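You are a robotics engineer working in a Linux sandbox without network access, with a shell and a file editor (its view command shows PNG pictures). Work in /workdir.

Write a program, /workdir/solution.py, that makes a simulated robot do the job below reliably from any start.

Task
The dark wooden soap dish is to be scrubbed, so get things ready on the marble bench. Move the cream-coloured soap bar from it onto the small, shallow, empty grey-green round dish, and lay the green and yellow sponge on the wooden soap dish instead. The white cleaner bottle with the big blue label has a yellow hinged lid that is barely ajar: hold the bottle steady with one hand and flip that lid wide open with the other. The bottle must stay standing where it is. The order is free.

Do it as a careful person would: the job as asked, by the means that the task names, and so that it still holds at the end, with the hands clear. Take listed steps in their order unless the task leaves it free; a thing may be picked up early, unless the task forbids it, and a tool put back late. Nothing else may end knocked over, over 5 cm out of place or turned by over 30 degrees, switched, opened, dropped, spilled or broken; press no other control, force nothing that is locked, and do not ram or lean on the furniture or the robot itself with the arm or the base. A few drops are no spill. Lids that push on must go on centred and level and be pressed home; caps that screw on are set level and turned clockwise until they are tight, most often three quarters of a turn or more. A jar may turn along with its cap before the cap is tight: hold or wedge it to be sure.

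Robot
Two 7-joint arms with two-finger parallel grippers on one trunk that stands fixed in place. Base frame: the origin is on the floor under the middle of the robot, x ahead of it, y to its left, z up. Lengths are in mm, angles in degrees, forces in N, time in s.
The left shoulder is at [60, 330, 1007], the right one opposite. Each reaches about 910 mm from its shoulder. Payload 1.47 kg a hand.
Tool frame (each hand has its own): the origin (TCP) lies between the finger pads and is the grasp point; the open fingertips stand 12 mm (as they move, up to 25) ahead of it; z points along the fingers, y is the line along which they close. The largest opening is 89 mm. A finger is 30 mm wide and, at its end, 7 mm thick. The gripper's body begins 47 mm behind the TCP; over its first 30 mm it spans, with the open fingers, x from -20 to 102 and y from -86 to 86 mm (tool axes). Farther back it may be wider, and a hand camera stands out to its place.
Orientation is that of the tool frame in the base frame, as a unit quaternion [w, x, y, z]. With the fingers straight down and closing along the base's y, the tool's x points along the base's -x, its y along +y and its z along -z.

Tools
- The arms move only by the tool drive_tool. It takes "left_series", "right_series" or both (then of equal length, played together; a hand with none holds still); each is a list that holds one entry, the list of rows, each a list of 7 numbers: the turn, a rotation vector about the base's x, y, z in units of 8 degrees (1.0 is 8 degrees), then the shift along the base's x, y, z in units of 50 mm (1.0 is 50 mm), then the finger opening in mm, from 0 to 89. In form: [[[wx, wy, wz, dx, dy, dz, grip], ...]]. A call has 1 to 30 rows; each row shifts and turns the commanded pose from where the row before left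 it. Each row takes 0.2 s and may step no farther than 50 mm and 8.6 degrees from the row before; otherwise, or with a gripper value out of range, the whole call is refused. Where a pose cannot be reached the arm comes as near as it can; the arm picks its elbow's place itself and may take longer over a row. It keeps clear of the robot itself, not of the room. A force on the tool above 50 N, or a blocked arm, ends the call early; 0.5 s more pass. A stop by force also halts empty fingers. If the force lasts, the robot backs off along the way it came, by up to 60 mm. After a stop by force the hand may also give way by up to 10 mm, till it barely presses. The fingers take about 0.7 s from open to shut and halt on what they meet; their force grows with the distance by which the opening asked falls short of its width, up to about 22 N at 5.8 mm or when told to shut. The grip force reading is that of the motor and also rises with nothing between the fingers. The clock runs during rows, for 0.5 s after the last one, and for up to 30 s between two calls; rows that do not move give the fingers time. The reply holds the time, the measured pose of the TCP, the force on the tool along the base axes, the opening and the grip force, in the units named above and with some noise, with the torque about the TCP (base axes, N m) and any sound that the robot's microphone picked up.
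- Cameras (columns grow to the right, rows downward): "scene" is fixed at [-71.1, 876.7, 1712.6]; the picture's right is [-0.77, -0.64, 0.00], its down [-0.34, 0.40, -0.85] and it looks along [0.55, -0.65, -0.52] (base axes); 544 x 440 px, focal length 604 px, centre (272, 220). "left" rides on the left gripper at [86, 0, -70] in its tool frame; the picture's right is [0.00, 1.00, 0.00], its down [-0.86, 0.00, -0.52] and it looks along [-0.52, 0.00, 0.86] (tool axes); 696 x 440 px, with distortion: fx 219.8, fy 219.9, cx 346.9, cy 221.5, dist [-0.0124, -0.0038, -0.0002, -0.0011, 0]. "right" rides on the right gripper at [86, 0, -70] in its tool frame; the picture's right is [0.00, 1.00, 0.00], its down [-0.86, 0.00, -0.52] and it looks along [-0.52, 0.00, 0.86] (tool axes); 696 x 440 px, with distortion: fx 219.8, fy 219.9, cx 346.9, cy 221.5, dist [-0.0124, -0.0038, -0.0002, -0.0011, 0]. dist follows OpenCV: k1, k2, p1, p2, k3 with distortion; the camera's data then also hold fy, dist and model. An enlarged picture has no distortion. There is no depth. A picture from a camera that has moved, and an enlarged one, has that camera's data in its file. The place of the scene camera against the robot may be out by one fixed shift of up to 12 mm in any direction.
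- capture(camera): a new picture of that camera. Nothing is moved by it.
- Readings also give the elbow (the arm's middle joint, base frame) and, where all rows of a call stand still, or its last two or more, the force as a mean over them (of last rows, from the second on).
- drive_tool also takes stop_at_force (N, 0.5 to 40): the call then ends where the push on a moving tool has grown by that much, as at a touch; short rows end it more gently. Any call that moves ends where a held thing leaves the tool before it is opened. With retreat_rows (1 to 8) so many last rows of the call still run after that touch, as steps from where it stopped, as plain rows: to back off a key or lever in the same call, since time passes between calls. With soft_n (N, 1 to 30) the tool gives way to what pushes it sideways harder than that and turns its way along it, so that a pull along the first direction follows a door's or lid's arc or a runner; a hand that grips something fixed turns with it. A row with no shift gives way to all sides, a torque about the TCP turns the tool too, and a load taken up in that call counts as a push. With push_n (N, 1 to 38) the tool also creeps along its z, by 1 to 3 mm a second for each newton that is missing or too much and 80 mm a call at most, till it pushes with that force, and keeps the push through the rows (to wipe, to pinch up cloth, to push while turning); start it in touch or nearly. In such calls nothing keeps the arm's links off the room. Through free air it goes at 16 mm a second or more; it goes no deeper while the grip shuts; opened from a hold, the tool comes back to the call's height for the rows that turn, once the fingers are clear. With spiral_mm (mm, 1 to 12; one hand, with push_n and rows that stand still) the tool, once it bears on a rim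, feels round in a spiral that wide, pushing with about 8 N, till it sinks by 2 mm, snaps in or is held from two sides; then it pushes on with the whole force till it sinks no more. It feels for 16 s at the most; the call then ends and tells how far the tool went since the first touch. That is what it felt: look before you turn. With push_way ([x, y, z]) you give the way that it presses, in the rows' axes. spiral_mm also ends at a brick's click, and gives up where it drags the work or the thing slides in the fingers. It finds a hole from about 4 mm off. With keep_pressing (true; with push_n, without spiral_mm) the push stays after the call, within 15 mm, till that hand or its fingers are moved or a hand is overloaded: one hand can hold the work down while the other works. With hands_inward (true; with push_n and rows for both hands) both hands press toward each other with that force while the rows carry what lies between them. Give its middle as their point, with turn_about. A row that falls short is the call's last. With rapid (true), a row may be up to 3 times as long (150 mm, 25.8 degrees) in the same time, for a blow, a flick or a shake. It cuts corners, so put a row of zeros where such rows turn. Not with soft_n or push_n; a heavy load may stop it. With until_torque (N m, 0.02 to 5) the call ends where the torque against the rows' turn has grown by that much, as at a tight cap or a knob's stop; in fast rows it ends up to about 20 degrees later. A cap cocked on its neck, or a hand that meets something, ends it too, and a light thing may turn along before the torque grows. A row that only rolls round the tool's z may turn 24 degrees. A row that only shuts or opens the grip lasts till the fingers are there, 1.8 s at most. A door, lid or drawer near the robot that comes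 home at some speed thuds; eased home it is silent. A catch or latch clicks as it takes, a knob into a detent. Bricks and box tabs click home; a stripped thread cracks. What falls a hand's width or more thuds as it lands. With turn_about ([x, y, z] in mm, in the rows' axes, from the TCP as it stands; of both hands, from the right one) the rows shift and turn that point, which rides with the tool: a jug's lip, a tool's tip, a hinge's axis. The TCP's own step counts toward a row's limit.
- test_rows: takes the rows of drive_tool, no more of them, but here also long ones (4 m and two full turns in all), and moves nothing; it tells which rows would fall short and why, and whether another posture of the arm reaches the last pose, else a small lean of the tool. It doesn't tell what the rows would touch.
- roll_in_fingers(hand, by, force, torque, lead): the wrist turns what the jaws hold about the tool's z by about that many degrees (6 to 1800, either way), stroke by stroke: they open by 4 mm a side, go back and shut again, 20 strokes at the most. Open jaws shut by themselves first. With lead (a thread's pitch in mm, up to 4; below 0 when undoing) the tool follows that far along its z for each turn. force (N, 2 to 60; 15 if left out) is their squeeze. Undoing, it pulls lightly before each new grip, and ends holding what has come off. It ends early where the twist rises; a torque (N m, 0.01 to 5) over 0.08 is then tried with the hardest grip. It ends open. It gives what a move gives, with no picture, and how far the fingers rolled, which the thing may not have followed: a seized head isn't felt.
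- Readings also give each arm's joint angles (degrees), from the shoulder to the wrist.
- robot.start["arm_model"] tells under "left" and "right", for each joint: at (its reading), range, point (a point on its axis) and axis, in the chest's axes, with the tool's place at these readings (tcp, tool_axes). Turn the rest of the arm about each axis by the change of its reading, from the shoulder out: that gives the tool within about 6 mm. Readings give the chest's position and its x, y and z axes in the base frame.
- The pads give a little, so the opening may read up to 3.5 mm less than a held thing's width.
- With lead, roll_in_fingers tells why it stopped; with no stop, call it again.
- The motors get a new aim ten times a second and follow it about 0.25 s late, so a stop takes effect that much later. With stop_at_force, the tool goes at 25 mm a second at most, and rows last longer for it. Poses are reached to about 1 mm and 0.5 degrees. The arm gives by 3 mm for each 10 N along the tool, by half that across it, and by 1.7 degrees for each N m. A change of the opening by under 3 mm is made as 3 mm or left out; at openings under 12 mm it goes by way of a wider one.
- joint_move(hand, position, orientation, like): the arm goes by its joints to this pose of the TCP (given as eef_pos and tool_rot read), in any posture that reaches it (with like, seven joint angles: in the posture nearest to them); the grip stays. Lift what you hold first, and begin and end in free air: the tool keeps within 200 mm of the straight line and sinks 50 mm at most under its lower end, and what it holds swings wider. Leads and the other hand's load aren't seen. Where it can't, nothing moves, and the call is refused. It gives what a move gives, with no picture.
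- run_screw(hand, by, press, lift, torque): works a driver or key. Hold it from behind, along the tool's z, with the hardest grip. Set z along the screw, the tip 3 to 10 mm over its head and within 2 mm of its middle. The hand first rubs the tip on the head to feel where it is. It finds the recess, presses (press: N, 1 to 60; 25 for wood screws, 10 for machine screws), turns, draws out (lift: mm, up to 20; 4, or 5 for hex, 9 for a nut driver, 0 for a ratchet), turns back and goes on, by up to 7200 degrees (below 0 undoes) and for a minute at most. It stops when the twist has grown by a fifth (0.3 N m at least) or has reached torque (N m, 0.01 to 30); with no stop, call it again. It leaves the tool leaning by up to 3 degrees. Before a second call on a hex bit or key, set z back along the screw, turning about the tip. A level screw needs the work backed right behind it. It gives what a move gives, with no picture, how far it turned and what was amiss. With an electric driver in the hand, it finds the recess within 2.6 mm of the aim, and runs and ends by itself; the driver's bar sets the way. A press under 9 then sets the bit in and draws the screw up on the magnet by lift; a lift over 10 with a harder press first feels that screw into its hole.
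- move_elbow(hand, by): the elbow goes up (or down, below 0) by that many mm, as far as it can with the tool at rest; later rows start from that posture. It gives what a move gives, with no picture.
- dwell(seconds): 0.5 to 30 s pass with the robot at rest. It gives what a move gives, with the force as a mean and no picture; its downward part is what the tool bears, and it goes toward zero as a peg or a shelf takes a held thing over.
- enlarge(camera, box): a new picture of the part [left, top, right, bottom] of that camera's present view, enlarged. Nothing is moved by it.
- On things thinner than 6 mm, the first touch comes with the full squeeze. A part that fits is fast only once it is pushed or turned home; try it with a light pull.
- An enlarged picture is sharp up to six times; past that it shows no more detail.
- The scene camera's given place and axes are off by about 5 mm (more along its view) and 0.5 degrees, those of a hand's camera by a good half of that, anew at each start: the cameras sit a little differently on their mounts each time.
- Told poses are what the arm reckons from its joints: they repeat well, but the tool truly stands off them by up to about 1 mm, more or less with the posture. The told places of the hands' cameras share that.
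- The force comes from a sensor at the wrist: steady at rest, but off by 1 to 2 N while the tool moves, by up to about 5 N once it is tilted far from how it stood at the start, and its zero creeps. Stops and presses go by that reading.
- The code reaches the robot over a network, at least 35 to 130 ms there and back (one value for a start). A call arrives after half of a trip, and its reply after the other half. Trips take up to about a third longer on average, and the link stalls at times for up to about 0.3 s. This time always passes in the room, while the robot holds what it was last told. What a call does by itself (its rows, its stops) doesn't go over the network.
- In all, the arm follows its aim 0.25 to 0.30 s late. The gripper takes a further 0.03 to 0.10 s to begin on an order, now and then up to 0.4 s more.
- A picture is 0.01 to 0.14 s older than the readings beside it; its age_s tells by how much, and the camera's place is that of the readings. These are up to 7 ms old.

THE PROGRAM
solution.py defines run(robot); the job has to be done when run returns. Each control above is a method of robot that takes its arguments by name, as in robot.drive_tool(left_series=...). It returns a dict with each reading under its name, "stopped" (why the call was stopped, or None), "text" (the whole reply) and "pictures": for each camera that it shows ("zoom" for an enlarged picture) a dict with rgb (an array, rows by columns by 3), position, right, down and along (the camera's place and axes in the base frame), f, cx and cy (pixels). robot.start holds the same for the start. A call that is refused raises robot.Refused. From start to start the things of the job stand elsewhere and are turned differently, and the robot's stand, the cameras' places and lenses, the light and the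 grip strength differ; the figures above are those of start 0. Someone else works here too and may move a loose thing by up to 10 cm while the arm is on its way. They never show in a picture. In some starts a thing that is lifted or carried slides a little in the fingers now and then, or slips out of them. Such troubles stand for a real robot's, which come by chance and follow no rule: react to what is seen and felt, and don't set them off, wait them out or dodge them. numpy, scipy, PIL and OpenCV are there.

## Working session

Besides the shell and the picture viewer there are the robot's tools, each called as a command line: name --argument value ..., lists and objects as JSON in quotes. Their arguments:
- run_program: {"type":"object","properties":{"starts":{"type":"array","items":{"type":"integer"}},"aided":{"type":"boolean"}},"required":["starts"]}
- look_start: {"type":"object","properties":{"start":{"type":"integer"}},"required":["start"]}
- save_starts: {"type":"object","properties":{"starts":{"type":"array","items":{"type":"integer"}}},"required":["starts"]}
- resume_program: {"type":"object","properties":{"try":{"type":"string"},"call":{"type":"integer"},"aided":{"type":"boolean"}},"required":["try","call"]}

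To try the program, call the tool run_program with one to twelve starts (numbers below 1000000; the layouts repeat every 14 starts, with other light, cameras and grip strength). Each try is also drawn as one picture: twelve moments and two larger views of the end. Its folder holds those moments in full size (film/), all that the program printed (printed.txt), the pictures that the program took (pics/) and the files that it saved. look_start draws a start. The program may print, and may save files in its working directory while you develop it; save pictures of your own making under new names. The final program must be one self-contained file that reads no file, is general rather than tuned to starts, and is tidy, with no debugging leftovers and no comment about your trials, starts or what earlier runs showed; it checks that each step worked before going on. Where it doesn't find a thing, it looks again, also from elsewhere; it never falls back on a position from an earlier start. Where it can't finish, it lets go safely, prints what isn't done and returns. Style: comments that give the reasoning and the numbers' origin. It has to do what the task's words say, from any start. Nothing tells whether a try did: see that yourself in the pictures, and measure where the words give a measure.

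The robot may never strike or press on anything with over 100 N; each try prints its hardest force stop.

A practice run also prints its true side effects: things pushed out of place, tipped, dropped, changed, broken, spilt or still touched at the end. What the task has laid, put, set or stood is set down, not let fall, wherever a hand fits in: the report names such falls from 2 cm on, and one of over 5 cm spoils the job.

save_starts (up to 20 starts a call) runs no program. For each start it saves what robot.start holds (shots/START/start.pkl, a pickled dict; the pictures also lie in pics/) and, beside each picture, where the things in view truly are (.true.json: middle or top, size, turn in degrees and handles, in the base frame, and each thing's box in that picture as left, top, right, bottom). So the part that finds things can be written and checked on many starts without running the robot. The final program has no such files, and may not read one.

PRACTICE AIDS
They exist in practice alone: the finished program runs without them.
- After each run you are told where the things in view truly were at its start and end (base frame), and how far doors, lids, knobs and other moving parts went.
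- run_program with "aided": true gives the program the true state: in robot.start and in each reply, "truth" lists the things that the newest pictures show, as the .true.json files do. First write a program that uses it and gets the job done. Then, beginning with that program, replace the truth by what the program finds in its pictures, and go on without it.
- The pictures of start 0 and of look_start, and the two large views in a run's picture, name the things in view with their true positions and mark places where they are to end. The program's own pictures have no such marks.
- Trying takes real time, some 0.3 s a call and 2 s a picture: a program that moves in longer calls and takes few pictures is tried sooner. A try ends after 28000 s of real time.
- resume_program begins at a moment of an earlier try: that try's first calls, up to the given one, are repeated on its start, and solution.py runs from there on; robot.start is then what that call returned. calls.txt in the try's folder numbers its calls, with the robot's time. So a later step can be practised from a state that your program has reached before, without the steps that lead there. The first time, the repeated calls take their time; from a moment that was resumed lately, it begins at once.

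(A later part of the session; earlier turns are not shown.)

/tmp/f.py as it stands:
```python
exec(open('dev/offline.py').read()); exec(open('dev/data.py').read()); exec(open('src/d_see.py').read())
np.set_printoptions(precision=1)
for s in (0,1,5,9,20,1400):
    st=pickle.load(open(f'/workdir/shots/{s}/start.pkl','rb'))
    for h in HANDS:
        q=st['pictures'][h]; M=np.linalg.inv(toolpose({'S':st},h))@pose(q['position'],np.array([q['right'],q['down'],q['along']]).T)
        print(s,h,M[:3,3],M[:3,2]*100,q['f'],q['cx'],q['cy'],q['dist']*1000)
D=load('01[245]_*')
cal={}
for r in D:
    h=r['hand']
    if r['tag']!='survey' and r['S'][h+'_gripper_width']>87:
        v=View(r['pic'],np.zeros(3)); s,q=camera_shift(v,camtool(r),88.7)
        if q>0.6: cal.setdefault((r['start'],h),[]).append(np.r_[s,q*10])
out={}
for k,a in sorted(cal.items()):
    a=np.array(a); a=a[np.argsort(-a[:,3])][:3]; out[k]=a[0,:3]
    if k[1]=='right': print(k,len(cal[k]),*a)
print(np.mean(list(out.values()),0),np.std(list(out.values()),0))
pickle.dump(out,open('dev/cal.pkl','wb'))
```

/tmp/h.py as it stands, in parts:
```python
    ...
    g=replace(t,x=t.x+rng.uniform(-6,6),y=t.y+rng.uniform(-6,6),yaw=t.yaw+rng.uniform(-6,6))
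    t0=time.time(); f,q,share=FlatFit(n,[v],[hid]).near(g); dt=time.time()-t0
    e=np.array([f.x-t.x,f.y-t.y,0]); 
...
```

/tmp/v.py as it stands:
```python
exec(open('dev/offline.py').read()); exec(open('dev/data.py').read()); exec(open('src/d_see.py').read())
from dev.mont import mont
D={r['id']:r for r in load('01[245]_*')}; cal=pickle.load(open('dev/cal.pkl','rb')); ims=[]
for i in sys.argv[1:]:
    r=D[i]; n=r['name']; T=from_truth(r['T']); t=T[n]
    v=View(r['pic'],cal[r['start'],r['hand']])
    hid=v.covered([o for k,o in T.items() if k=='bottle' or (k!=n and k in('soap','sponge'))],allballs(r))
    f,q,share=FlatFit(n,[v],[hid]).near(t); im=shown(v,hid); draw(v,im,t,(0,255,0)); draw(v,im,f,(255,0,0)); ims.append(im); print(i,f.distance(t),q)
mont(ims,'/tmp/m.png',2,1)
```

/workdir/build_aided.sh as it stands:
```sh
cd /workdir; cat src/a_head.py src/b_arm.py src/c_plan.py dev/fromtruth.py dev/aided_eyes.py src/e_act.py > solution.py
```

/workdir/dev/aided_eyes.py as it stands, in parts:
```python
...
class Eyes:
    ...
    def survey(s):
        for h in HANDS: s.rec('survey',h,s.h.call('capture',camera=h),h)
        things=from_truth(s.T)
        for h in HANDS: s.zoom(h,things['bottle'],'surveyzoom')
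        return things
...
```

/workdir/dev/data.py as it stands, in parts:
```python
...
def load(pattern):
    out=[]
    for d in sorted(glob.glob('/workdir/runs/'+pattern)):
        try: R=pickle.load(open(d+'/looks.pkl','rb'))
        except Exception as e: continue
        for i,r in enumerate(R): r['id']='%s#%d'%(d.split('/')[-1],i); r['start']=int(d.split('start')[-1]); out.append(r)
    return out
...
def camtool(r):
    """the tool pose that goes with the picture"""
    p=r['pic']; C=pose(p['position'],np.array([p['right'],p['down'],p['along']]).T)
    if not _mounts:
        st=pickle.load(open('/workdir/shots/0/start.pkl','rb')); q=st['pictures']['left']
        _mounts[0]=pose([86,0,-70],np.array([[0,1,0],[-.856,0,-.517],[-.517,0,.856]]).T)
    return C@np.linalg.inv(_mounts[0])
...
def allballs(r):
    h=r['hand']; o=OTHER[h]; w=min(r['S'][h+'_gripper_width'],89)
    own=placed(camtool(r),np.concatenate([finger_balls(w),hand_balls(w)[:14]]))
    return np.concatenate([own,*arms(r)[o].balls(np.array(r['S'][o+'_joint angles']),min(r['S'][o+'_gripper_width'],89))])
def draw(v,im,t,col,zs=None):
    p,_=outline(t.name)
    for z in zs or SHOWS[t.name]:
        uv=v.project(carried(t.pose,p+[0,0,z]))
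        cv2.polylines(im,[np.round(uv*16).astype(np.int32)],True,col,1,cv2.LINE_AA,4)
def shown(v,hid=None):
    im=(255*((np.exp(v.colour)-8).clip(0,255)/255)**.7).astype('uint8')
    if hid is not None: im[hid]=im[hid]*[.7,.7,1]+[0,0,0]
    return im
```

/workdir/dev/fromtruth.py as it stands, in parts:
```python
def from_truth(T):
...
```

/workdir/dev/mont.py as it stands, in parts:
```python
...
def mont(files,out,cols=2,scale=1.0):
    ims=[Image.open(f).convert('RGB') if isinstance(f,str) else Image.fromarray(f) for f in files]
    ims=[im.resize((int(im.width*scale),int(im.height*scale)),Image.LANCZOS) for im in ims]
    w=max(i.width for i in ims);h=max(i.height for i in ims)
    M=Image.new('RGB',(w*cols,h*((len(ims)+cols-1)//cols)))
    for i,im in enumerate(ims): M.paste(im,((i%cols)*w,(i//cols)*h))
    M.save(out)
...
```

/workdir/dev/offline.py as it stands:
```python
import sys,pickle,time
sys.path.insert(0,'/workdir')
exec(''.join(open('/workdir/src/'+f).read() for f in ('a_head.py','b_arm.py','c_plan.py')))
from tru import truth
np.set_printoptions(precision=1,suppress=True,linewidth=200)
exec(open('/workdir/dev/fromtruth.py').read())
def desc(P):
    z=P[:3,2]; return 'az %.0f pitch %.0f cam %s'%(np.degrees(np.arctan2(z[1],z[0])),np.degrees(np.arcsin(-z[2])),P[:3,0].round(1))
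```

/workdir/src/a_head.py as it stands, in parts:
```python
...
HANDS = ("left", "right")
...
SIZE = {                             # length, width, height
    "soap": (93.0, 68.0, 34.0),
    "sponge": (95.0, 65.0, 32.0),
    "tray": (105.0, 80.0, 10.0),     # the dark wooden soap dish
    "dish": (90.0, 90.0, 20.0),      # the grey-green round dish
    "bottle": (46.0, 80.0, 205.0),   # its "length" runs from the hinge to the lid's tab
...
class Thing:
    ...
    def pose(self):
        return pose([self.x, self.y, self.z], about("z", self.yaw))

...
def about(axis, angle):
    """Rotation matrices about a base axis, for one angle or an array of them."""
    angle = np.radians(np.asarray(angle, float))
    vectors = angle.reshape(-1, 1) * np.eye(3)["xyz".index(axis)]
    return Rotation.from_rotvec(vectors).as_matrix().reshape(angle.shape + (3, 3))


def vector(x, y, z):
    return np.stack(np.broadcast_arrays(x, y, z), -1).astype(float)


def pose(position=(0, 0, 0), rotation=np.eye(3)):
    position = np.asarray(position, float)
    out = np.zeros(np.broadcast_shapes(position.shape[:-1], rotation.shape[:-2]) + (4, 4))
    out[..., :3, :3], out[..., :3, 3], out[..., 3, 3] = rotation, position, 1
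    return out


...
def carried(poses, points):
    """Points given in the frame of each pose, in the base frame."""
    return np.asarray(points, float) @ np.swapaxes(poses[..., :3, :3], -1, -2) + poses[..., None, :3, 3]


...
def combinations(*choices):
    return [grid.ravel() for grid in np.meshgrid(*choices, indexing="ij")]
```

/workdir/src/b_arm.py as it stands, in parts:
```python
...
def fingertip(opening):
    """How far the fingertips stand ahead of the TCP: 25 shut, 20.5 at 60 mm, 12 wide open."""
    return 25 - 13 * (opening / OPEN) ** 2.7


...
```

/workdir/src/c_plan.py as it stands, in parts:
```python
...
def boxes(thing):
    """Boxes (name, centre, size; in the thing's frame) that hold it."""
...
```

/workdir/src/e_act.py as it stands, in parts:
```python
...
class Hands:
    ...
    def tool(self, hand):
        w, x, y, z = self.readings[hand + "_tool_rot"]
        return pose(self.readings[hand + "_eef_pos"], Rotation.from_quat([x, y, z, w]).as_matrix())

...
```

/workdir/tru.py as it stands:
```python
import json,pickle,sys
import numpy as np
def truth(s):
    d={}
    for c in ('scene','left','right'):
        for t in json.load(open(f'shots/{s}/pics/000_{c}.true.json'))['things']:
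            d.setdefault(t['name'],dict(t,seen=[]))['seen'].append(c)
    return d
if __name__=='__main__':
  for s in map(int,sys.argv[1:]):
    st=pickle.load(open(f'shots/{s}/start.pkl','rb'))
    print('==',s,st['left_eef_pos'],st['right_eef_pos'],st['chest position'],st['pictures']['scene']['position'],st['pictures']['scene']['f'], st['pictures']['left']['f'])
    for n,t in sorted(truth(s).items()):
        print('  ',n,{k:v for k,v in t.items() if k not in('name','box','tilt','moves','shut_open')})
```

View /tmp/m.png

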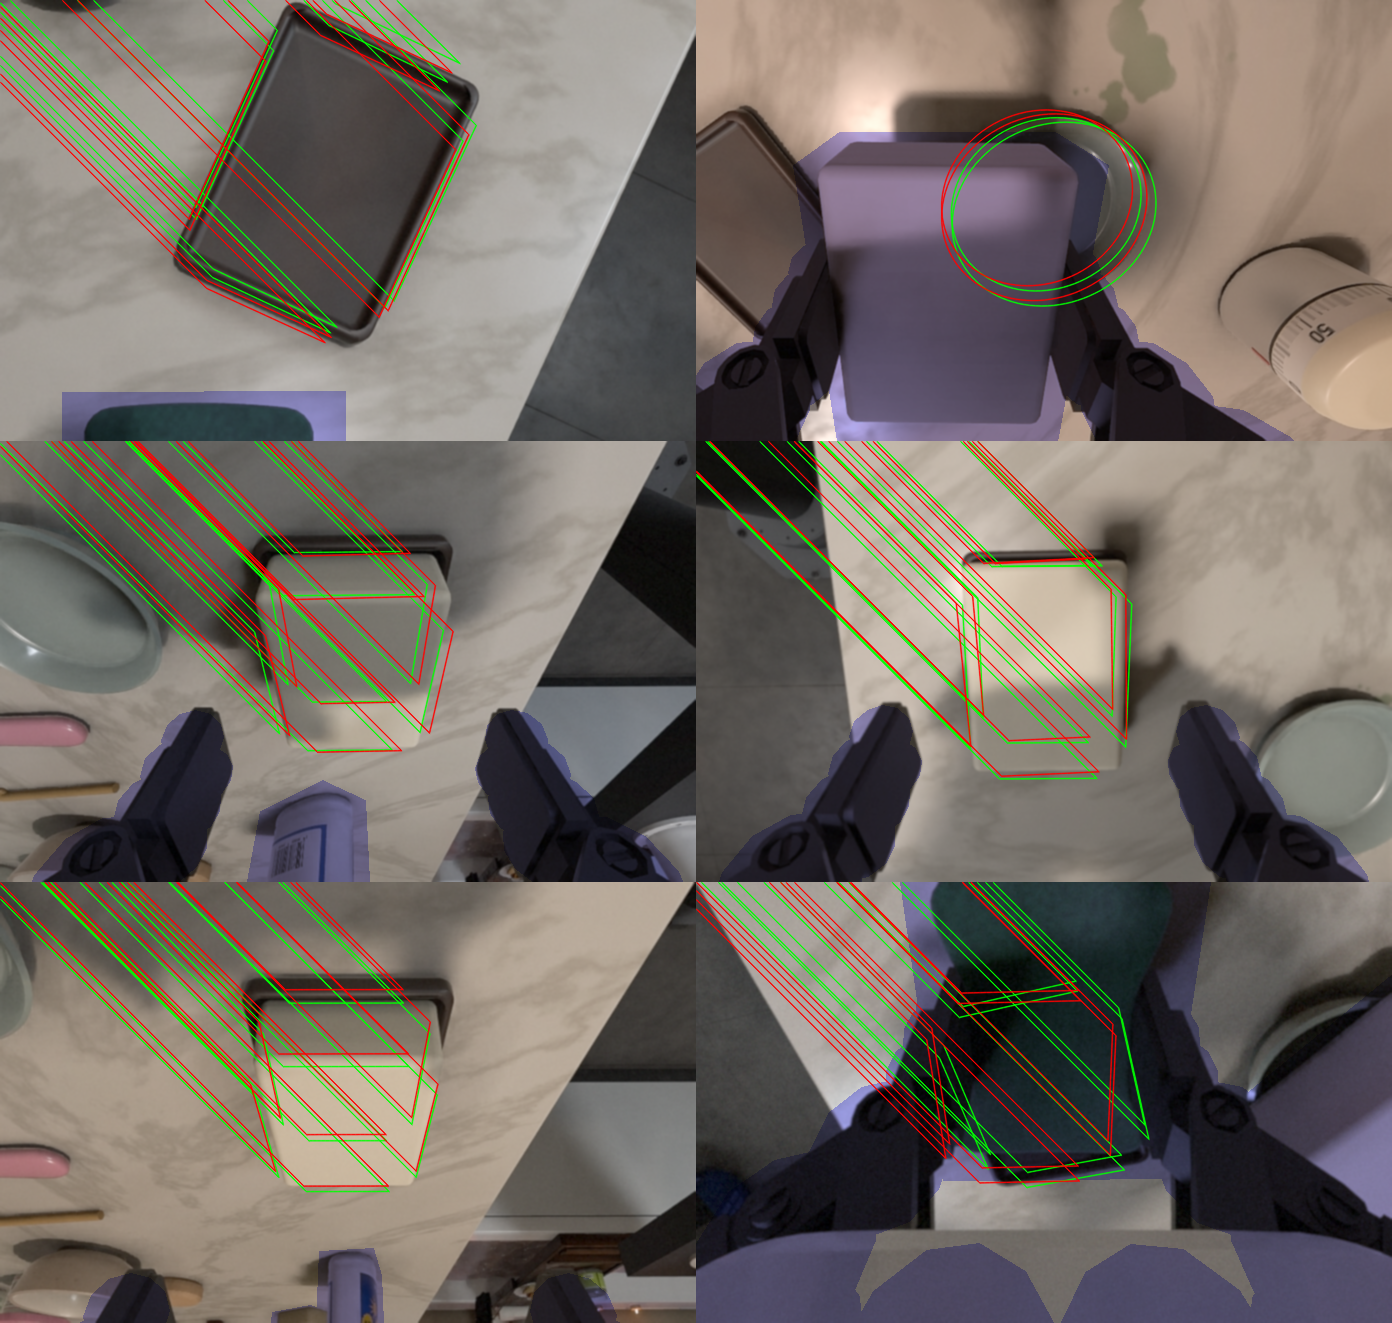

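```bash
cd /workdir && cat > src/d_see.py <<'E'
# ---------------------------------------------------------------- seeing

def circle(count):
    angle = np.arange(count) * 2 * np.pi / count
    return np.stack([np.cos(angle), np.sin(angle)], -1)


def climb(score, best, step, levels):
    """Pattern search: the best of a grid of five values a parameter, then of one half as wide."""
    grid = np.array(combinations(*len(step) * [(0, -1, 1, -2, 2)])).T * step
    for level in range(levels):
        trials = best + grid / 2 ** level
        best = trials[score(trials, step[0] / 2 ** level).argmax()]
    return best


class View:
    """A picture of a hand's camera, which truly stands off its told place by shift (its own axes).

    Colours are kept as logarithms, so that their differences are the same under any exposure
    and colour cast, and as three tints: brightness, green over red and green over blue.
    """

    def __init__(self, picture, shift):
        rgb, self.f = picture["rgb"], picture["f"]
        self.centre = np.array([picture["cx"], picture["cy"]]) - 0.5
        if picture.get("dist") is not None:
            lens = np.array([[self.f, 0, self.centre[0]], [0, picture["fy"], self.centre[1]], [0, 0, 1]])
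            rgb = cv2.undistort(rgb, lens, np.array(picture["dist"]))
        self.axes = np.array([picture[axis] for axis in ("right", "down", "along")])
        self.origin = picture["position"] + shift @ self.axes
        colour = np.log(cv2.GaussianBlur(rgb.astype(np.float32), (0, 0), 0.8) + 8)
        self.tints = colour @ np.float32([[1 / 3, 1 / 3, 1 / 3], [-1, 1, 0], [0, 1, -1]]).T

    def depth(self, points):
        return (points - self.origin) @ self.axes[2]

    def project(self, points):
        local = (points - self.origin) @ self.axes.T
        return self.centre + self.f * local[..., :2] / np.maximum(local[..., 2:], 1)

    def sample(self, image, points):
        """The image's values at points (two or more axes of them); NaN outside the picture."""
        pixels = self.project(points).astype(np.float32).reshape(-1, points.shape[-2], 2)
        values = cv2.remap(image, pixels, None, cv2.INTER_LINEAR, borderValue=(np.nan,) * 3)
        return values.reshape(points.shape[:-1] + image.shape[2:])

    def rise(self, image, edges, outward, band):
        """How much higher the image is just inside the edges than just outside them."""
        band = max(band, 1.2 * self.depth(edges.reshape(-1, 3)[0]) / self.f)
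        return self.sample(image, edges - band * outward) - self.sample(image, edges + band * outward)

    def covered(self, things, balls):
        """The pixels that these things and balls take up."""
        mask = np.zeros(self.tints.shape[:2], np.uint8)
        corners = np.array(combinations(*3 * [(-0.5, 0.5)])).T
        shapes = [carried(thing.pose, centre + corners * np.add(size, 6))
                  for thing in things for _, centre, size in boxes(thing)]
        for ball in balls:
            ray = ball[:3] - self.origin
            side = np.cross(ray, self.axes[2] + 0.01)
            across = np.array([side, np.cross(ray, side)])
            shapes.append(ball[:3] + 1.1 * ball[3] * circle(12) @ (across / np.linalg.norm(across, axis=1)[:, None]))
        for points in shapes:
            points = points[self.depth(points) > 10]
            if len(points):
                cv2.fillConvexPoly(mask, cv2.convexHull(self.project(points).astype(np.int32)), 1)
        return mask > 0


@dataclass
class Look:
    """How a flat thing looks, as measured in pictures."""
    tints: tuple                     # of its top, against the marble's
    spread: tuple                    # by how much they may differ
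    mix: tuple                       # the mix of tints in which its outline is a step of about 1
    corner: float                    # the radius of its corners
    shows: tuple                     # from and to which height it has this colour and outline


LOOKS = {
    "soap": Look((0.26, -0.01, 0.04), (0.12, 0.05, 0.05), (5, 0, 3), 4, (1, 33)),
    "sponge": Look((-0.85, 0.5, 0.3), (0.4, 0.15, 0.15), (0, 4, 0), 8, (25, 32)),
    "tray": Look((-0.9, -0.07, -0.02), (0.3, 0.08, 0.08), (-2, 0, 0), 5, (1, 9)),
    "dish": Look((-0.23, 0.12, -0.02), (0.25, 0.05, 0.06), (0, 10, 0), 45, (12, 20)),
}


def outline(name):
    """Points round a flat thing and the outward directions at them."""
    half, corner = np.array(SIZE[name][:2]) / 2, LOOKS[name].corner
    ring = circle(96)
    ring = ring / np.abs(ring).max(1, keepdims=True) * half
    core = np.clip(ring, corner - half, half - corner)
    outward = (ring - core) / np.linalg.norm(ring - core, axis=1, keepdims=True)
    return vector(*(core + corner * outward).T, 0), vector(*outward.T, 0)


class FlatFit:
    """Fits a flat thing's outline (x, y, yaw) to what the views show of it."""

    def __init__(self, name, views, hidden):
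        self.name, self.views, self.look = name, views, LOOKS[name]
        self.images = [np.where(mask[..., None], np.nan, view.tints) for view, mask in zip(views, hidden)]

    def support(self, trials, z, band):
        """Per trial and stretch of the outline, how clear an edge lies there: up to 1, NaN if hidden.

        Half of it is for a step toward the thing's colour, half for a sharp step of any kind,
        which is what remains in a shadow. A mean along each stretch cancels the marble's veins.
        """
        frames = pose(vector(trials[:, 0], trials[:, 1], z), about("z", trials[:, 2]))
        points, outward = outline(self.name)
        points, outward = carried(frames, points), outward @ np.swapaxes(frames[:, :3, :3], 1, 2)
        out = []
        for view, image in zip(self.views, self.images):
            # A side that faces the camera ends at its lower edge, the others at the upper one.
            facing = ((view.origin - points) * outward).sum(-1) > 0
            rise = view.rise(image, points + vector(0, 0, np.where(facing, *self.look.shows)), outward, band)
            rise = rise.reshape(len(trials), -1, 4, 3).mean(2)
            step = np.tanh(np.maximum(rise @ self.look.mix, -0.3))
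            out.append((step + np.tanh(((rise * [10, 15, 15]) ** 2).sum(-1))) / 2)
        return np.concatenate(out, 1)

    def near(self, guess, reach, turn):
        """The best fit within reach and turn of the guess, its mean support, and the share in sight."""
        def score(trials, band):
            # A hidden stretch counts as a fair one, or fits would shun whatever hides the thing.
            return np.nan_to_num(self.support(trials, guess.z, band), nan=0.3).mean(1)

        shifts = np.arange(-reach, reach + 1, 6)
        yaws = [0] if self.name == "dish" else np.arange(-turn, turn + 1, 10)
        trials = [guess.x, guess.y, guess.yaw] + np.array(combinations(shifts, shifts, yaws)).T
        fits = np.array([climb(score, trial, [2, 2, 3 * (self.name != "dish")], 3)
                         for trial in trials[np.argsort(-score(trials, 4))[:6]]])
        best = fits[score(fits, 1).argmax()]
        support = self.support(best[None], guess.z, 1.5)
        seen = np.isfinite(support)
        return replace(guess, x=best[0], y=best[1], yaw=best[2]), np.nansum(support) / max(seen.sum(), 1), seen.mean()


def camera_shift(view, tool, opening):
    """How far a hand's camera is off its told place, from its fingers before the light marble."""
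    tip, pad, along = fingertip(opening), opening / 2, np.linspace(0, 1, 12)[:, None]
    edges, outward = [], []
    for side in (-1, 1):
        # The plate's edges that make its outline: ends, and the outward direction.
        for start, end, out in (((15.5, pad + 6.5, tip - 2), (15.5, pad + 6.5, tip - 10), (0, 1, 0)),
                                ((15.5, pad + 2, tip), (15.5, pad + 5.5, tip), (0.8, 0, 0.6)),
                                ((11, pad, tip), (-11, pad, tip), (0, -1, 0)),
                                ((-15.5, pad, tip - 5), (-15.5, pad, tip - 26), (0, -1, 0))):
            edges.append((start + along * np.subtract(end, start)) * [1, side, 1])
            outward.append(np.tile(np.multiply(out, [1, side, 1]), (12, 1)))
    edges, outward = carried(tool, np.concatenate(edges)), np.concatenate(outward) @ tool[:3, :3].T
    darkness = -view.tints[..., 0]

    def score(shifts, band):
        rise = view.rise(darkness, edges - (shifts @ view.axes)[:, None], outward, band)
        return np.nan_to_num(np.tanh(1.5 * np.maximum(rise, 0))).mean(1)

    shift = climb(score, np.zeros(3), [2.5, 2.5, 2.5], 5)
    return shift, score(shift[None], 1)[0]
E
sed -i 's/im=(255\*((np.exp(v.colour)-8)/im=(255*((np.exp(v.tints@np.linalg.inv(np.array([[1\/3,1\/3,1\/3],[-1,1,0],[0,1,-1]]).T))-8)/' dev/data.py
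sed -i 's/\.near(g)/.near(g,18,10)/' /tmp/h.py; sed -i 's/\.near(t)/.near(t,18,10)/' /tmp/v.py
python /tmp/f.py | tail -1; python /tmp/h.py
```

```text
[ 0.2 -1.2  1.6] [1.3 1.4 3.1]
soap 42 err [2.5 4.8 6.3] yaw [0.6 2.6 4.5] q [45.2 59.6 68.6] share [ 66.7  87.5 100. ] bias [-0.5 -1.2 -0.4]
   014_start0#4 err 5.0 yaw 0.7 q 0.64 share 1.00 [ 3.6 -2.6 -2.2] look 49
   014_start0#5 err 5.7 yaw 1.3 q 0.61 share 1.00 [ 4.2 -2.9 -2.5] look 49
   015_start12#4 err 6.3 yaw 0.5 q 0.75 share 1.00 [-0.7 -3.1 -5.5] look 29
   015_start6#4 err 6.2 yaw -0.7 q 0.67 share 1.00 [ 4.3 -2.8 -3.5] look 39
   015_start6#5 err 4.8 yaw 0.4 q 0.69 share 0.88 [-0.5 -3.  -3.7] look 39
   015_start7#5 err 4.4 yaw -0.3 q 0.63 share 1.00 [ 0.9 -4.  -1.5] look 69
dish 14 err [4.8 6.  8.5] yaw [3.3 5.  5.7] q [54.1 71.8 82.7] share [ 8.3 22.1 39.6] bias [-2.2 -0.3 -0.1]
   012_start2#8 err 5.0 yaw 0.5 q 0.87 share 0.38 [-4.2 -2.7 -0.5] look 79
   014_start0#9 err 8.5 yaw -4.4 q 0.54 share 0.25 [-5.6  4.9  4.2] look 49
   015_start11#9 err 5.2 yaw 5.1 q 0.83 share 0.21 [5.1 0.8 1. ] look 39
   015_start12#9 err 4.2 yaw 0.6 q 0.72 share 0.50 [ 4.1 -0.4 -0.8] look 29
   015_start3#9 err 4.6 yaw 3.3 q 0.90 share 0.33 [-3.6 -2.8 -0.5] look 79
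   015_start4#9 err 4.1 yaw 2.5 q 0.79 share 0.50 [-4.1  0.1  0. ] look 69
   015_start5#9 err 6.2 yaw -3.3 q 0.72 share 0.25 [ 6.2 -0.2 -0.2] look 39
   015_start6#9 err 5.5 yaw 3.2 q 0.78 share 0.38 [ 5.5 -0.  -0.1] look 39
   015_start7#9 err 5.3 yaw -1.3 q 0.80 share 0.42 [-4.8 -2.2 -0.9] look 69
   015_start8#9 err 5.1 yaw 4.6 q 0.86 share 0.42 [-4.9 -1.2 -0.2] look 79
sponge 62 err [2.4 4.7 6.8] yaw [0.5 1.6 3.3] q [52.  65.2 80. ] share [ 62.5 100.  100. ] bias [-0.3 -1.7 -0.5]
   014_start0#17 err 5.6 yaw -1.6 q 0.64 share 1.00 [ 1.5 -4.6 -2.8] look 59
   014_start0#21 err 4.1 yaw -1.1 q 0.73 share 1.00 [ 1.  -3.4 -2.1] look 59
   015_start1#16 err 5.2 yaw -0.4 q 0.61 share 1.00 [ 1.6 -2.3 -4.3] look 29
   015_start1#17 err 6.8 yaw -1.5 q 0.53 share 1.00 [ 2.5 -3.1 -5.6] look 29
   015_start10#17 err 4.7 yaw 0.4 q 0.68 share 1.00 [ 1.4 -3.8 -2.3] look 59
   015_start10#21 err 3.8 yaw 1.7 q 0.70 share 1.00 [-0.8 -3.1 -1.9] look 59
   015_start12#17 err 4.6 yaw -0.0 q 0.66 share 1.00 [-1.7 -3.7 -2.2] look 59
   015_start3#16 err 3.5 yaw 0.8 q 0.81 share 1.00 [ 0.3 -3.  -1.8] look 59
   015_start3#17 err 5.8 yaw 0.0 q 0.67 share 1.00 [ 2.4 -4.6 -2.7] look 59
   015_start3#33 err 3.7 yaw 1.0 q 0.57 share 1.00 [-1.2 -1.7 -3.1] look 29
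   015_start4#27 err 4.1 yaw 0.3 q 0.69 share 1.00 [-2.  -3.3 -1.2] look 69
   015_start6#17 err 4.1 yaw -0.0 q 0.68 share 1.00 [-0.9 -3.4 -2.1] look 59
   015_start8#16 err 3.7 yaw 0.1 q 0.75 share 1.00 [-0.2 -3.1 -1.9] look 59
   015_start8#17 err 5.5 yaw -0.4 q 0.64 share 1.00 [ 1.7 -4.5 -2.7] look 59
   015_start8#21 err 3.5 yaw 1.4 q 0.70 share 1.00 [-1.4 -2.8 -1.7] look 59
   015_start9#17 err 4.8 yaw 1.5 q 0.76 share 1.00 [ 0.2 -4.7 -0.9] look 79
tray 13 err [ 3.9 20.7 22.8] yaw [ 1.4  7.9 13. ] q [ 0.  43.7 93.7] share [ 0.   4.2 37.5] bias [-0.7 -0.3  0. ]
   012_start2#19 err 21.1 yaw -4.9 q 0.77 share 0.08 [ -6.  -19.8  -3.9] look 79
   014_start0#31 err 19.1 yaw 4.0 q 0.79 share 0.04 [ 15.  -11.2   3.8] look 71
   015_start11#21 err 13.5 yaw 13.0 q 0.85 share 0.08 [  4.1 -12.2   4.1] look 71
   015_start13#21 err 18.4 yaw -7.0 q 0.35 share 0.04 [-7.7 16.5 -2.6] look 81
   015_start3#31 err 22.8 yaw -5.0 q 0.00 share 0.00 [  9.9 -10.  -17.9] look 29
   015_start7#21 err 4.7 yaw 0.3 q 0.96 share 0.92 [-3.4  3.1  0. ] look 89
   015_start8#31 err 3.5 yaw -0.4 q 0.95 share 1.00 [-3.3 -1.2  0.2] look 81
   015_start9#31 err 3.9 yaw 1.4 q 0.96 share 0.38 [-0.7  3.3  2. ] look 59
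0.037782907485961914
```

```bash
cd /workdir && python /tmp/v.py 015_start3#17 015_start1#17 014_start0#5 015_start7#21 015_start6#9 015_start7#5
```

```text
Traceback (most recent call last):
  File "/tmp/v.py", line 8, in <module>
    f,q,share=FlatFit(n,[v],[hid]).near(t,18,10); im=shown(v,hid); draw(v,im,t,(0,255,0)); draw(v,im,f,(255,0,0)); ims.append(im); print(i,f.distance(t),q)
                                                                   ~~~~^^^^^^^^^^^^^^^^^^
  File "<string>", line 30, in draw
NameError: name 'SHOWS' is not defined
```

View /tmp/m.png

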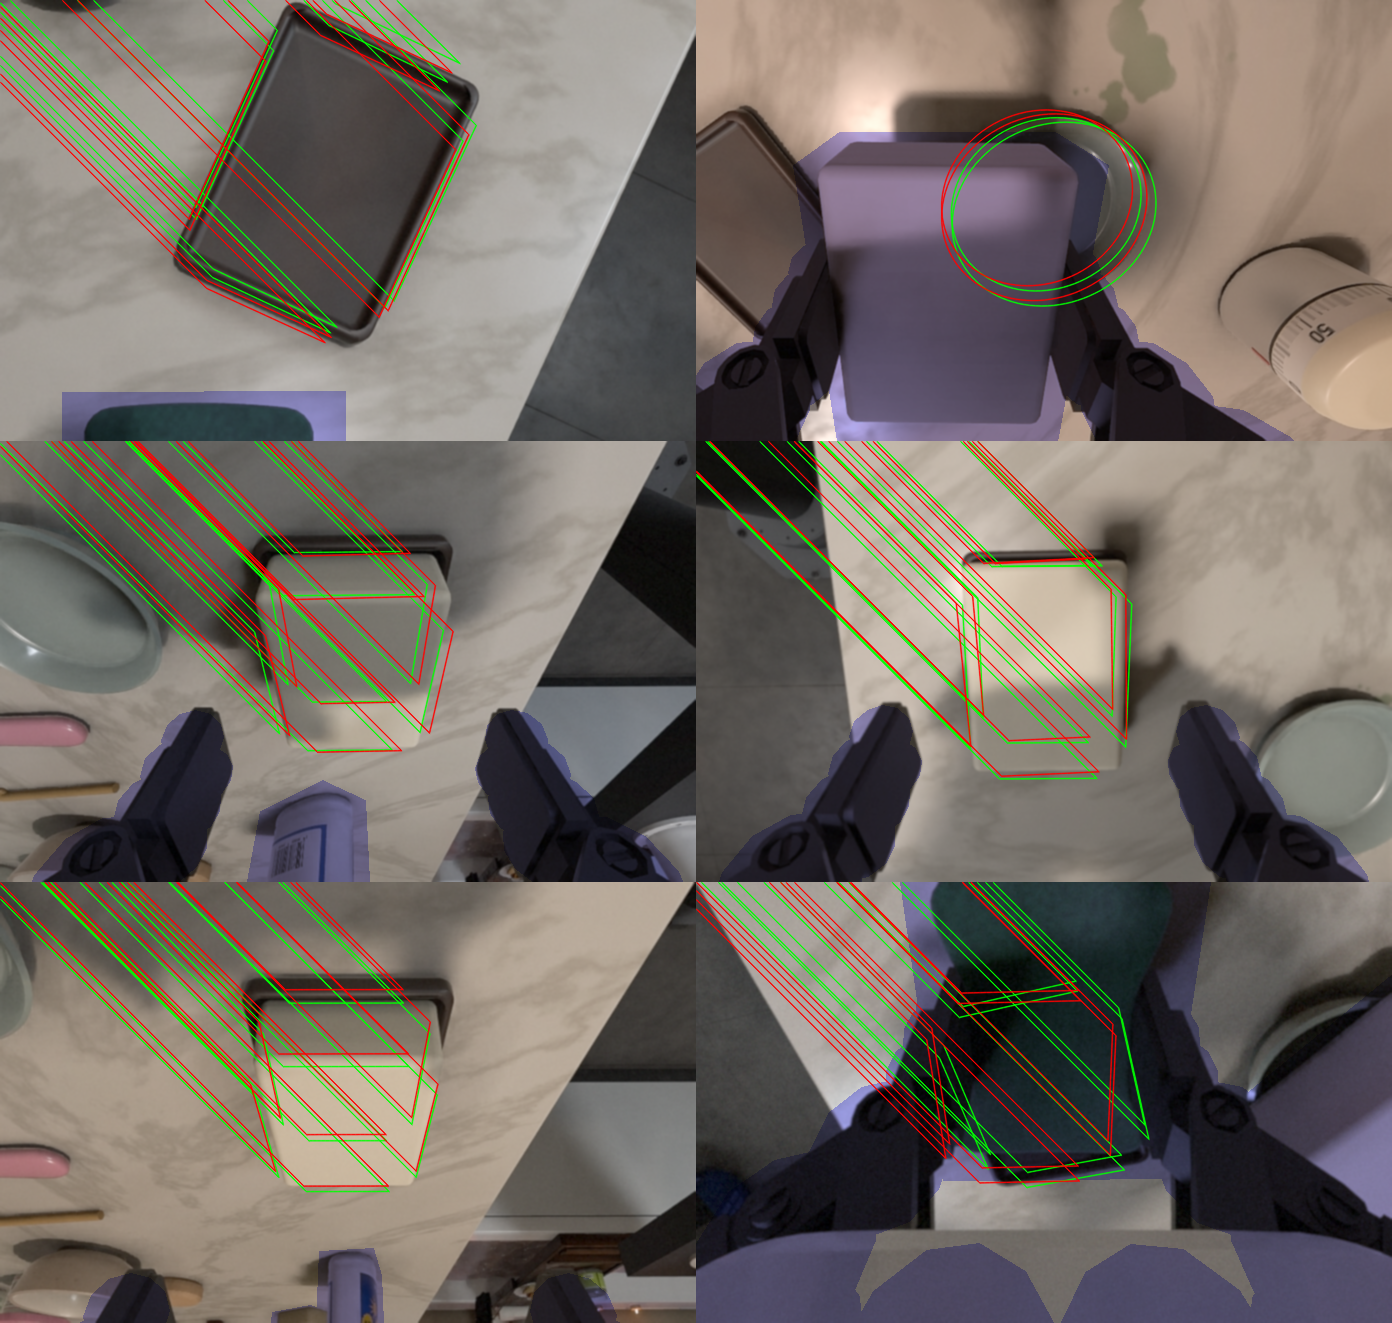

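```bash
cd /workdir && sed -i 's/SHOWS\[t.name\]/LOOKS[t.name].shows/' dev/data.py && python /tmp/v.py 015_start3#17 015_start1#17 014_start0#5 015_start6#9
```

```text
015_start3#17 5.5901699437494745 0.6778443906750585
015_start1#17 7.0710678118654755 0.5273789446152164
014_start0#5 3.5 0.6305139575891149
015_start6#9 5.385164807134504 0.7605369005241125
```

View /tmp/m.png

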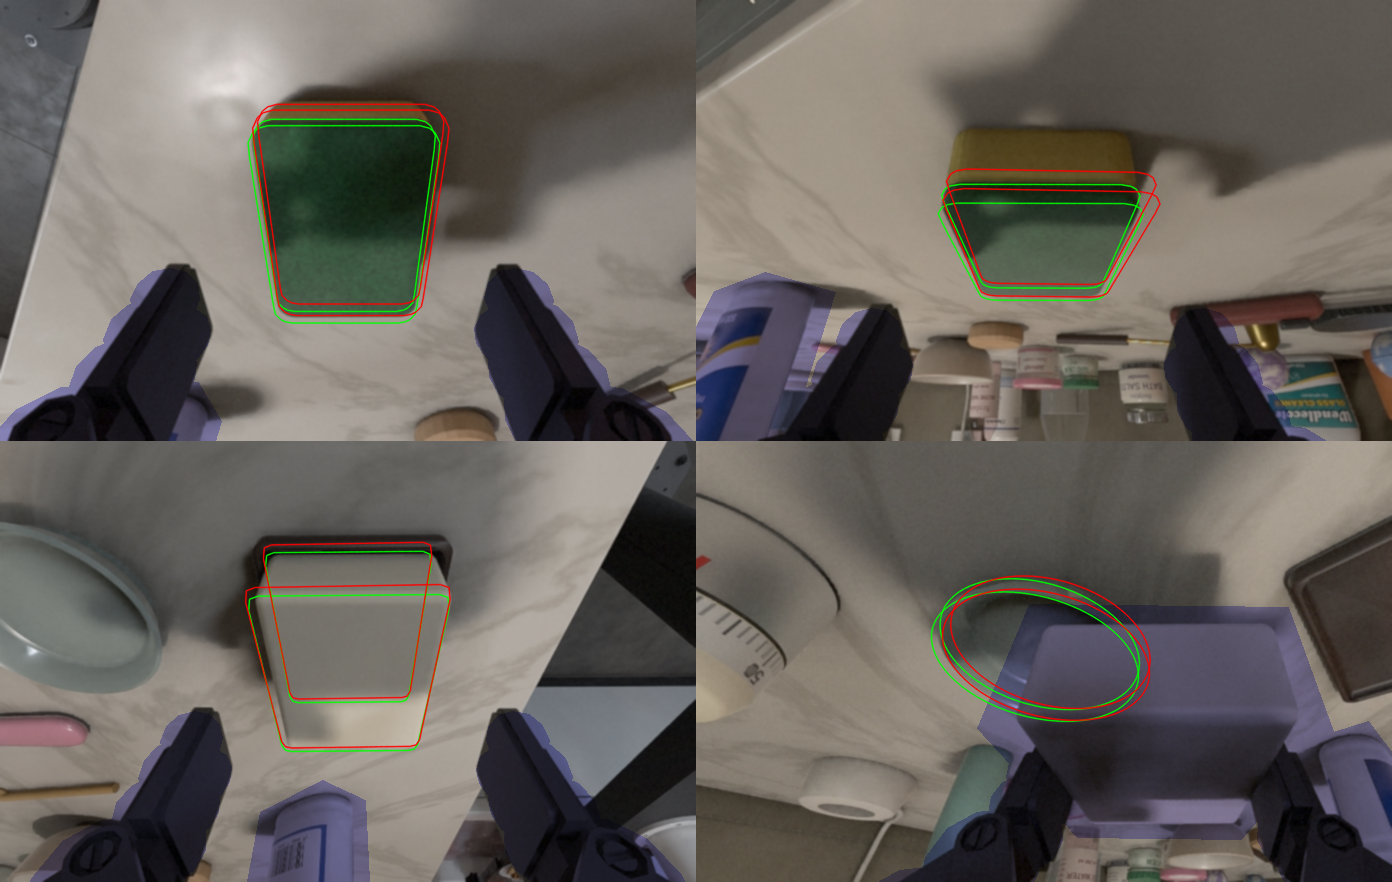

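```bash
cd /workdir && cat > /tmp/sz.py <<'E'
exec(open('dev/offline.py').read()); exec(open('dev/data.py').read()); exec(open('src/d_see.py').read())
D=load('01[245]_*'); cal=pickle.load(open('dev/cal.pkl','rb'))
bias=np.array([0.2,-1.2,1.6])
S={}
for r in D:
    if r['tag'] not in('look','far','surveyzoom') or (r['start'],r['hand']) not in cal: continue
    T=from_truth(r['T']); v=View(r['pic'],cal[r['start'],r['hand']]-bias)
    for n in LOOKS:
        t=T[n]
        if t.z<800 or (n in('soap','sponge') and (r['tag']=='far' or min(r['S'][h+'_gripper_width'] for h in HANDS)<85)): continue
        if v.depth(t.pose[:3,3])<20 or v.depth(t.pose[:3,3])/v.f>0.8: continue
        hid=v.covered([o for k,o in T.items() if k=='bottle' or (k!=n and k in('soap','sponge'))],allballs(r))
        F=FlatFit(n,[v],[hid])
        if np.isfinite(F.support(np.array([[t.x,t.y,t.yaw]]),t.z,1)).mean()>0.8: S.setdefault(n,[]).append((F,t))
g=np.array(combinations(np.arange(-2,2.1,1),np.arange(-2,2.1,1),[0])).T
for n,a in S.items():
    a=a[:40]
    def ev(p):
        if n=='dish': p[1]=p[0];p[2]=p[0]/2-.01
        SIZE[n]=(p[0],p[1],SIZE[n][2]); LOOKS[n].corner=p[2]; LOOKS[n].shows=(p[3],p[4])
        return np.mean([np.nan_to_num(F.support([t.x,t.y,t.yaw]+g,t.z,.8),nan=.3).mean(1).max() for F,t in a])
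    p=np.array([*SIZE[n][:2],LOOKS[n].corner,*LOOKS[n].shows],float); b=ev(p); b0=b
    for it in range(3):
        for k in range(5):
            for d in (-6,-4,-2,-1,1,2):
                q=p.copy(); q[k]+=d
                if q[2]<1: continue
                e=ev(q)
                if e>b: b,p=e,q
    print(n,len(a),p,'%.2f -> %.2f'%(b0,b))
E
python /tmp/sz.py
```

```text
soap 40 [91. 66.  3.  2. 33.] 0.71 -> 0.82
sponge 40 [93. 63.  8. 25. 32.] 0.74 -> 0.87
dish 2 [87.  87.  43.5 11.  15. ] 0.50 -> 0.69
tray 13 [105.  75.   2.   1.   9.] 0.83 -> 0.85
```

```bash
cd /workdir && cat > /tmp/o.py <<'E'
exec(open('dev/offline.py').read()); exec(open('dev/data.py').read()); exec(open('src/d_see.py').read())
from dev.mont import mont
cal=pickle.load(open('dev/cal.pkl','rb')); bias=np.array([0.2,-1.2,1.6]); ims=[]
def ortho(v,t,z):
    a=(np.arange(420)-209.5)/3; X,Y=np.meshgrid(a,a)
    im=np.nan_to_num(v.sample(shown(v).astype('float32'),carried(t.pose,vector(X,-Y,z).reshape(-1,3)).reshape(420,420,3))).astype('uint8')
    for m in (35,40,45,50,55):
        for s in (-1,1):
            k=int(210+s*m*3); im[200:220,k]=(255,0,0); im[k,200:220]=(255,0,0)
    return im
for s in (0,3,4):
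    d=pickle.load(open(f'runs/011_start{s}/survey.pkl','rb')); T=from_truth(d['T'])
    ims.append(ortho(View(d['dish'],cal[s,'right']-bias),replace(T['dish'],yaw=0),20))
D={r['id']:r for r in load('015_start[578]')}
for i in ('015_start7#21','015_start8#31','015_start5#21'):
    r=D[i]; ims.append(ortho(View(r['pic'],cal[r['start'],r['hand']]-bias),from_truth(r['T'])['tray'],10))
mont(ims,'/tmp/m.png',3,1)
E
python /tmp/o.py
```

```text
(no output)
```

View /tmp/m.png

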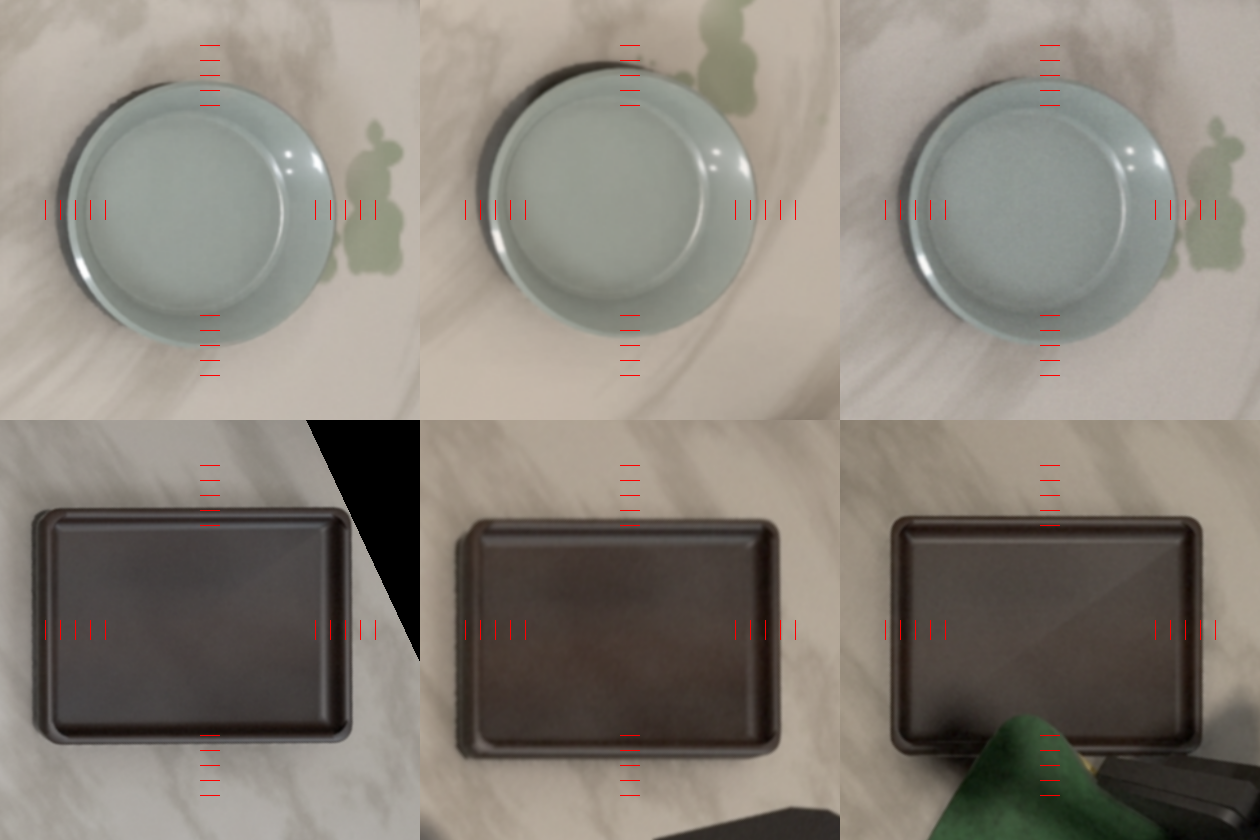

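```bash
cd /workdir && python - <<'E'
p='src/a_head.py';s=open(p).read()
s=s.replace('"soap": (93.0, 68.0, 34.0)','"soap": (92.0, 67.0, 34.0)').replace('"sponge": (95.0, 65.0, 32.0)','"sponge": (93.0, 63.0, 32.0)').replace('"tray": (105.0, 80.0, 10.0)','"tray": (103.0, 78.0, 10.0)').replace('"dish": (90.0, 90.0, 20.0)','"dish": (88.0, 88.0, 20.0)')
open(p,'w').write(s)
p='src/d_see.py';s=open(p).read()
s=s.replace("4, (1, 33))","4, (3, 32))").replace("45, (12, 20))","43.9, (20, 20))")
open(p,'w').write(s)
E
cat > /tmp/b.py <<'E'
exec(open('dev/offline.py').read()); exec(open('dev/data.py').read()); exec(open('src/d_see.py').read())
np.set_printoptions(precision=2)
D=load('01[245]_*'); cal=pickle.load(open('dev/cal.pkl','rb'))
A=[];b=[];tag=[]
for r in D:
    if r['tag'] not in('look','survey') or r['name']=='bottle' or (r['start'],r['hand']) not in cal: continue
    T=from_truth(r['T']); v=View(r['pic'],cal[r['start'],r['hand']])
    for n in ([r['name']] if r['name'] else ['sponge']):
        t=T[n]
        if t.z<800: continue
        hid=v.covered([o for k,o in T.items() if k=='bottle' or (k!=n and k in('soap','sponge'))],allballs(r))
        f,q,share=FlatFit(n,[v],[hid]).near(t,0,0)
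        if share<.8: continue
        ray=t.pose[:3,3]+[0,0,30]-v.origin; ray/=-ray[2]
        # a camera shift s moves the fit by s_xy + s_z*ray_xy
        M=(v.axes[:,:2]+v.axes[:,2:]*ray[:2]).T
        A.append(M); b.append([t.x-f.x,t.y-f.y]); tag.append(r['tag'])
A=np.array(A);b=np.array(b);tag=np.array(tag)
for sel in (tag=='look',tag=='survey',tag!=''):
    x=optimize.least_squares(lambda x:(A[sel]@x-b[sel]).ravel(),np.zeros(3),loss='soft_l1').x
    print(sel.sum(),x,np.percentile(np.linalg.norm(b[sel],axis=1),[50,90,100]),np.percentile(np.linalg.norm(A[sel]@x-b[sel],axis=1),[50,90,100]))
E
python /tmp/b.py
```

```text
105 [ 0.02  0.5  -2.44] [1.58 2.55 6.71] [1.23 2.63 4.91]
114 [ 0.66  0.49 -2.89] [2.24 4.74 7.28] [1.94 4.05 6.87]
219 [ 0.31  0.49 -2.8 ] [1.8  3.72 7.28] [1.53 3.69 7.13]
```

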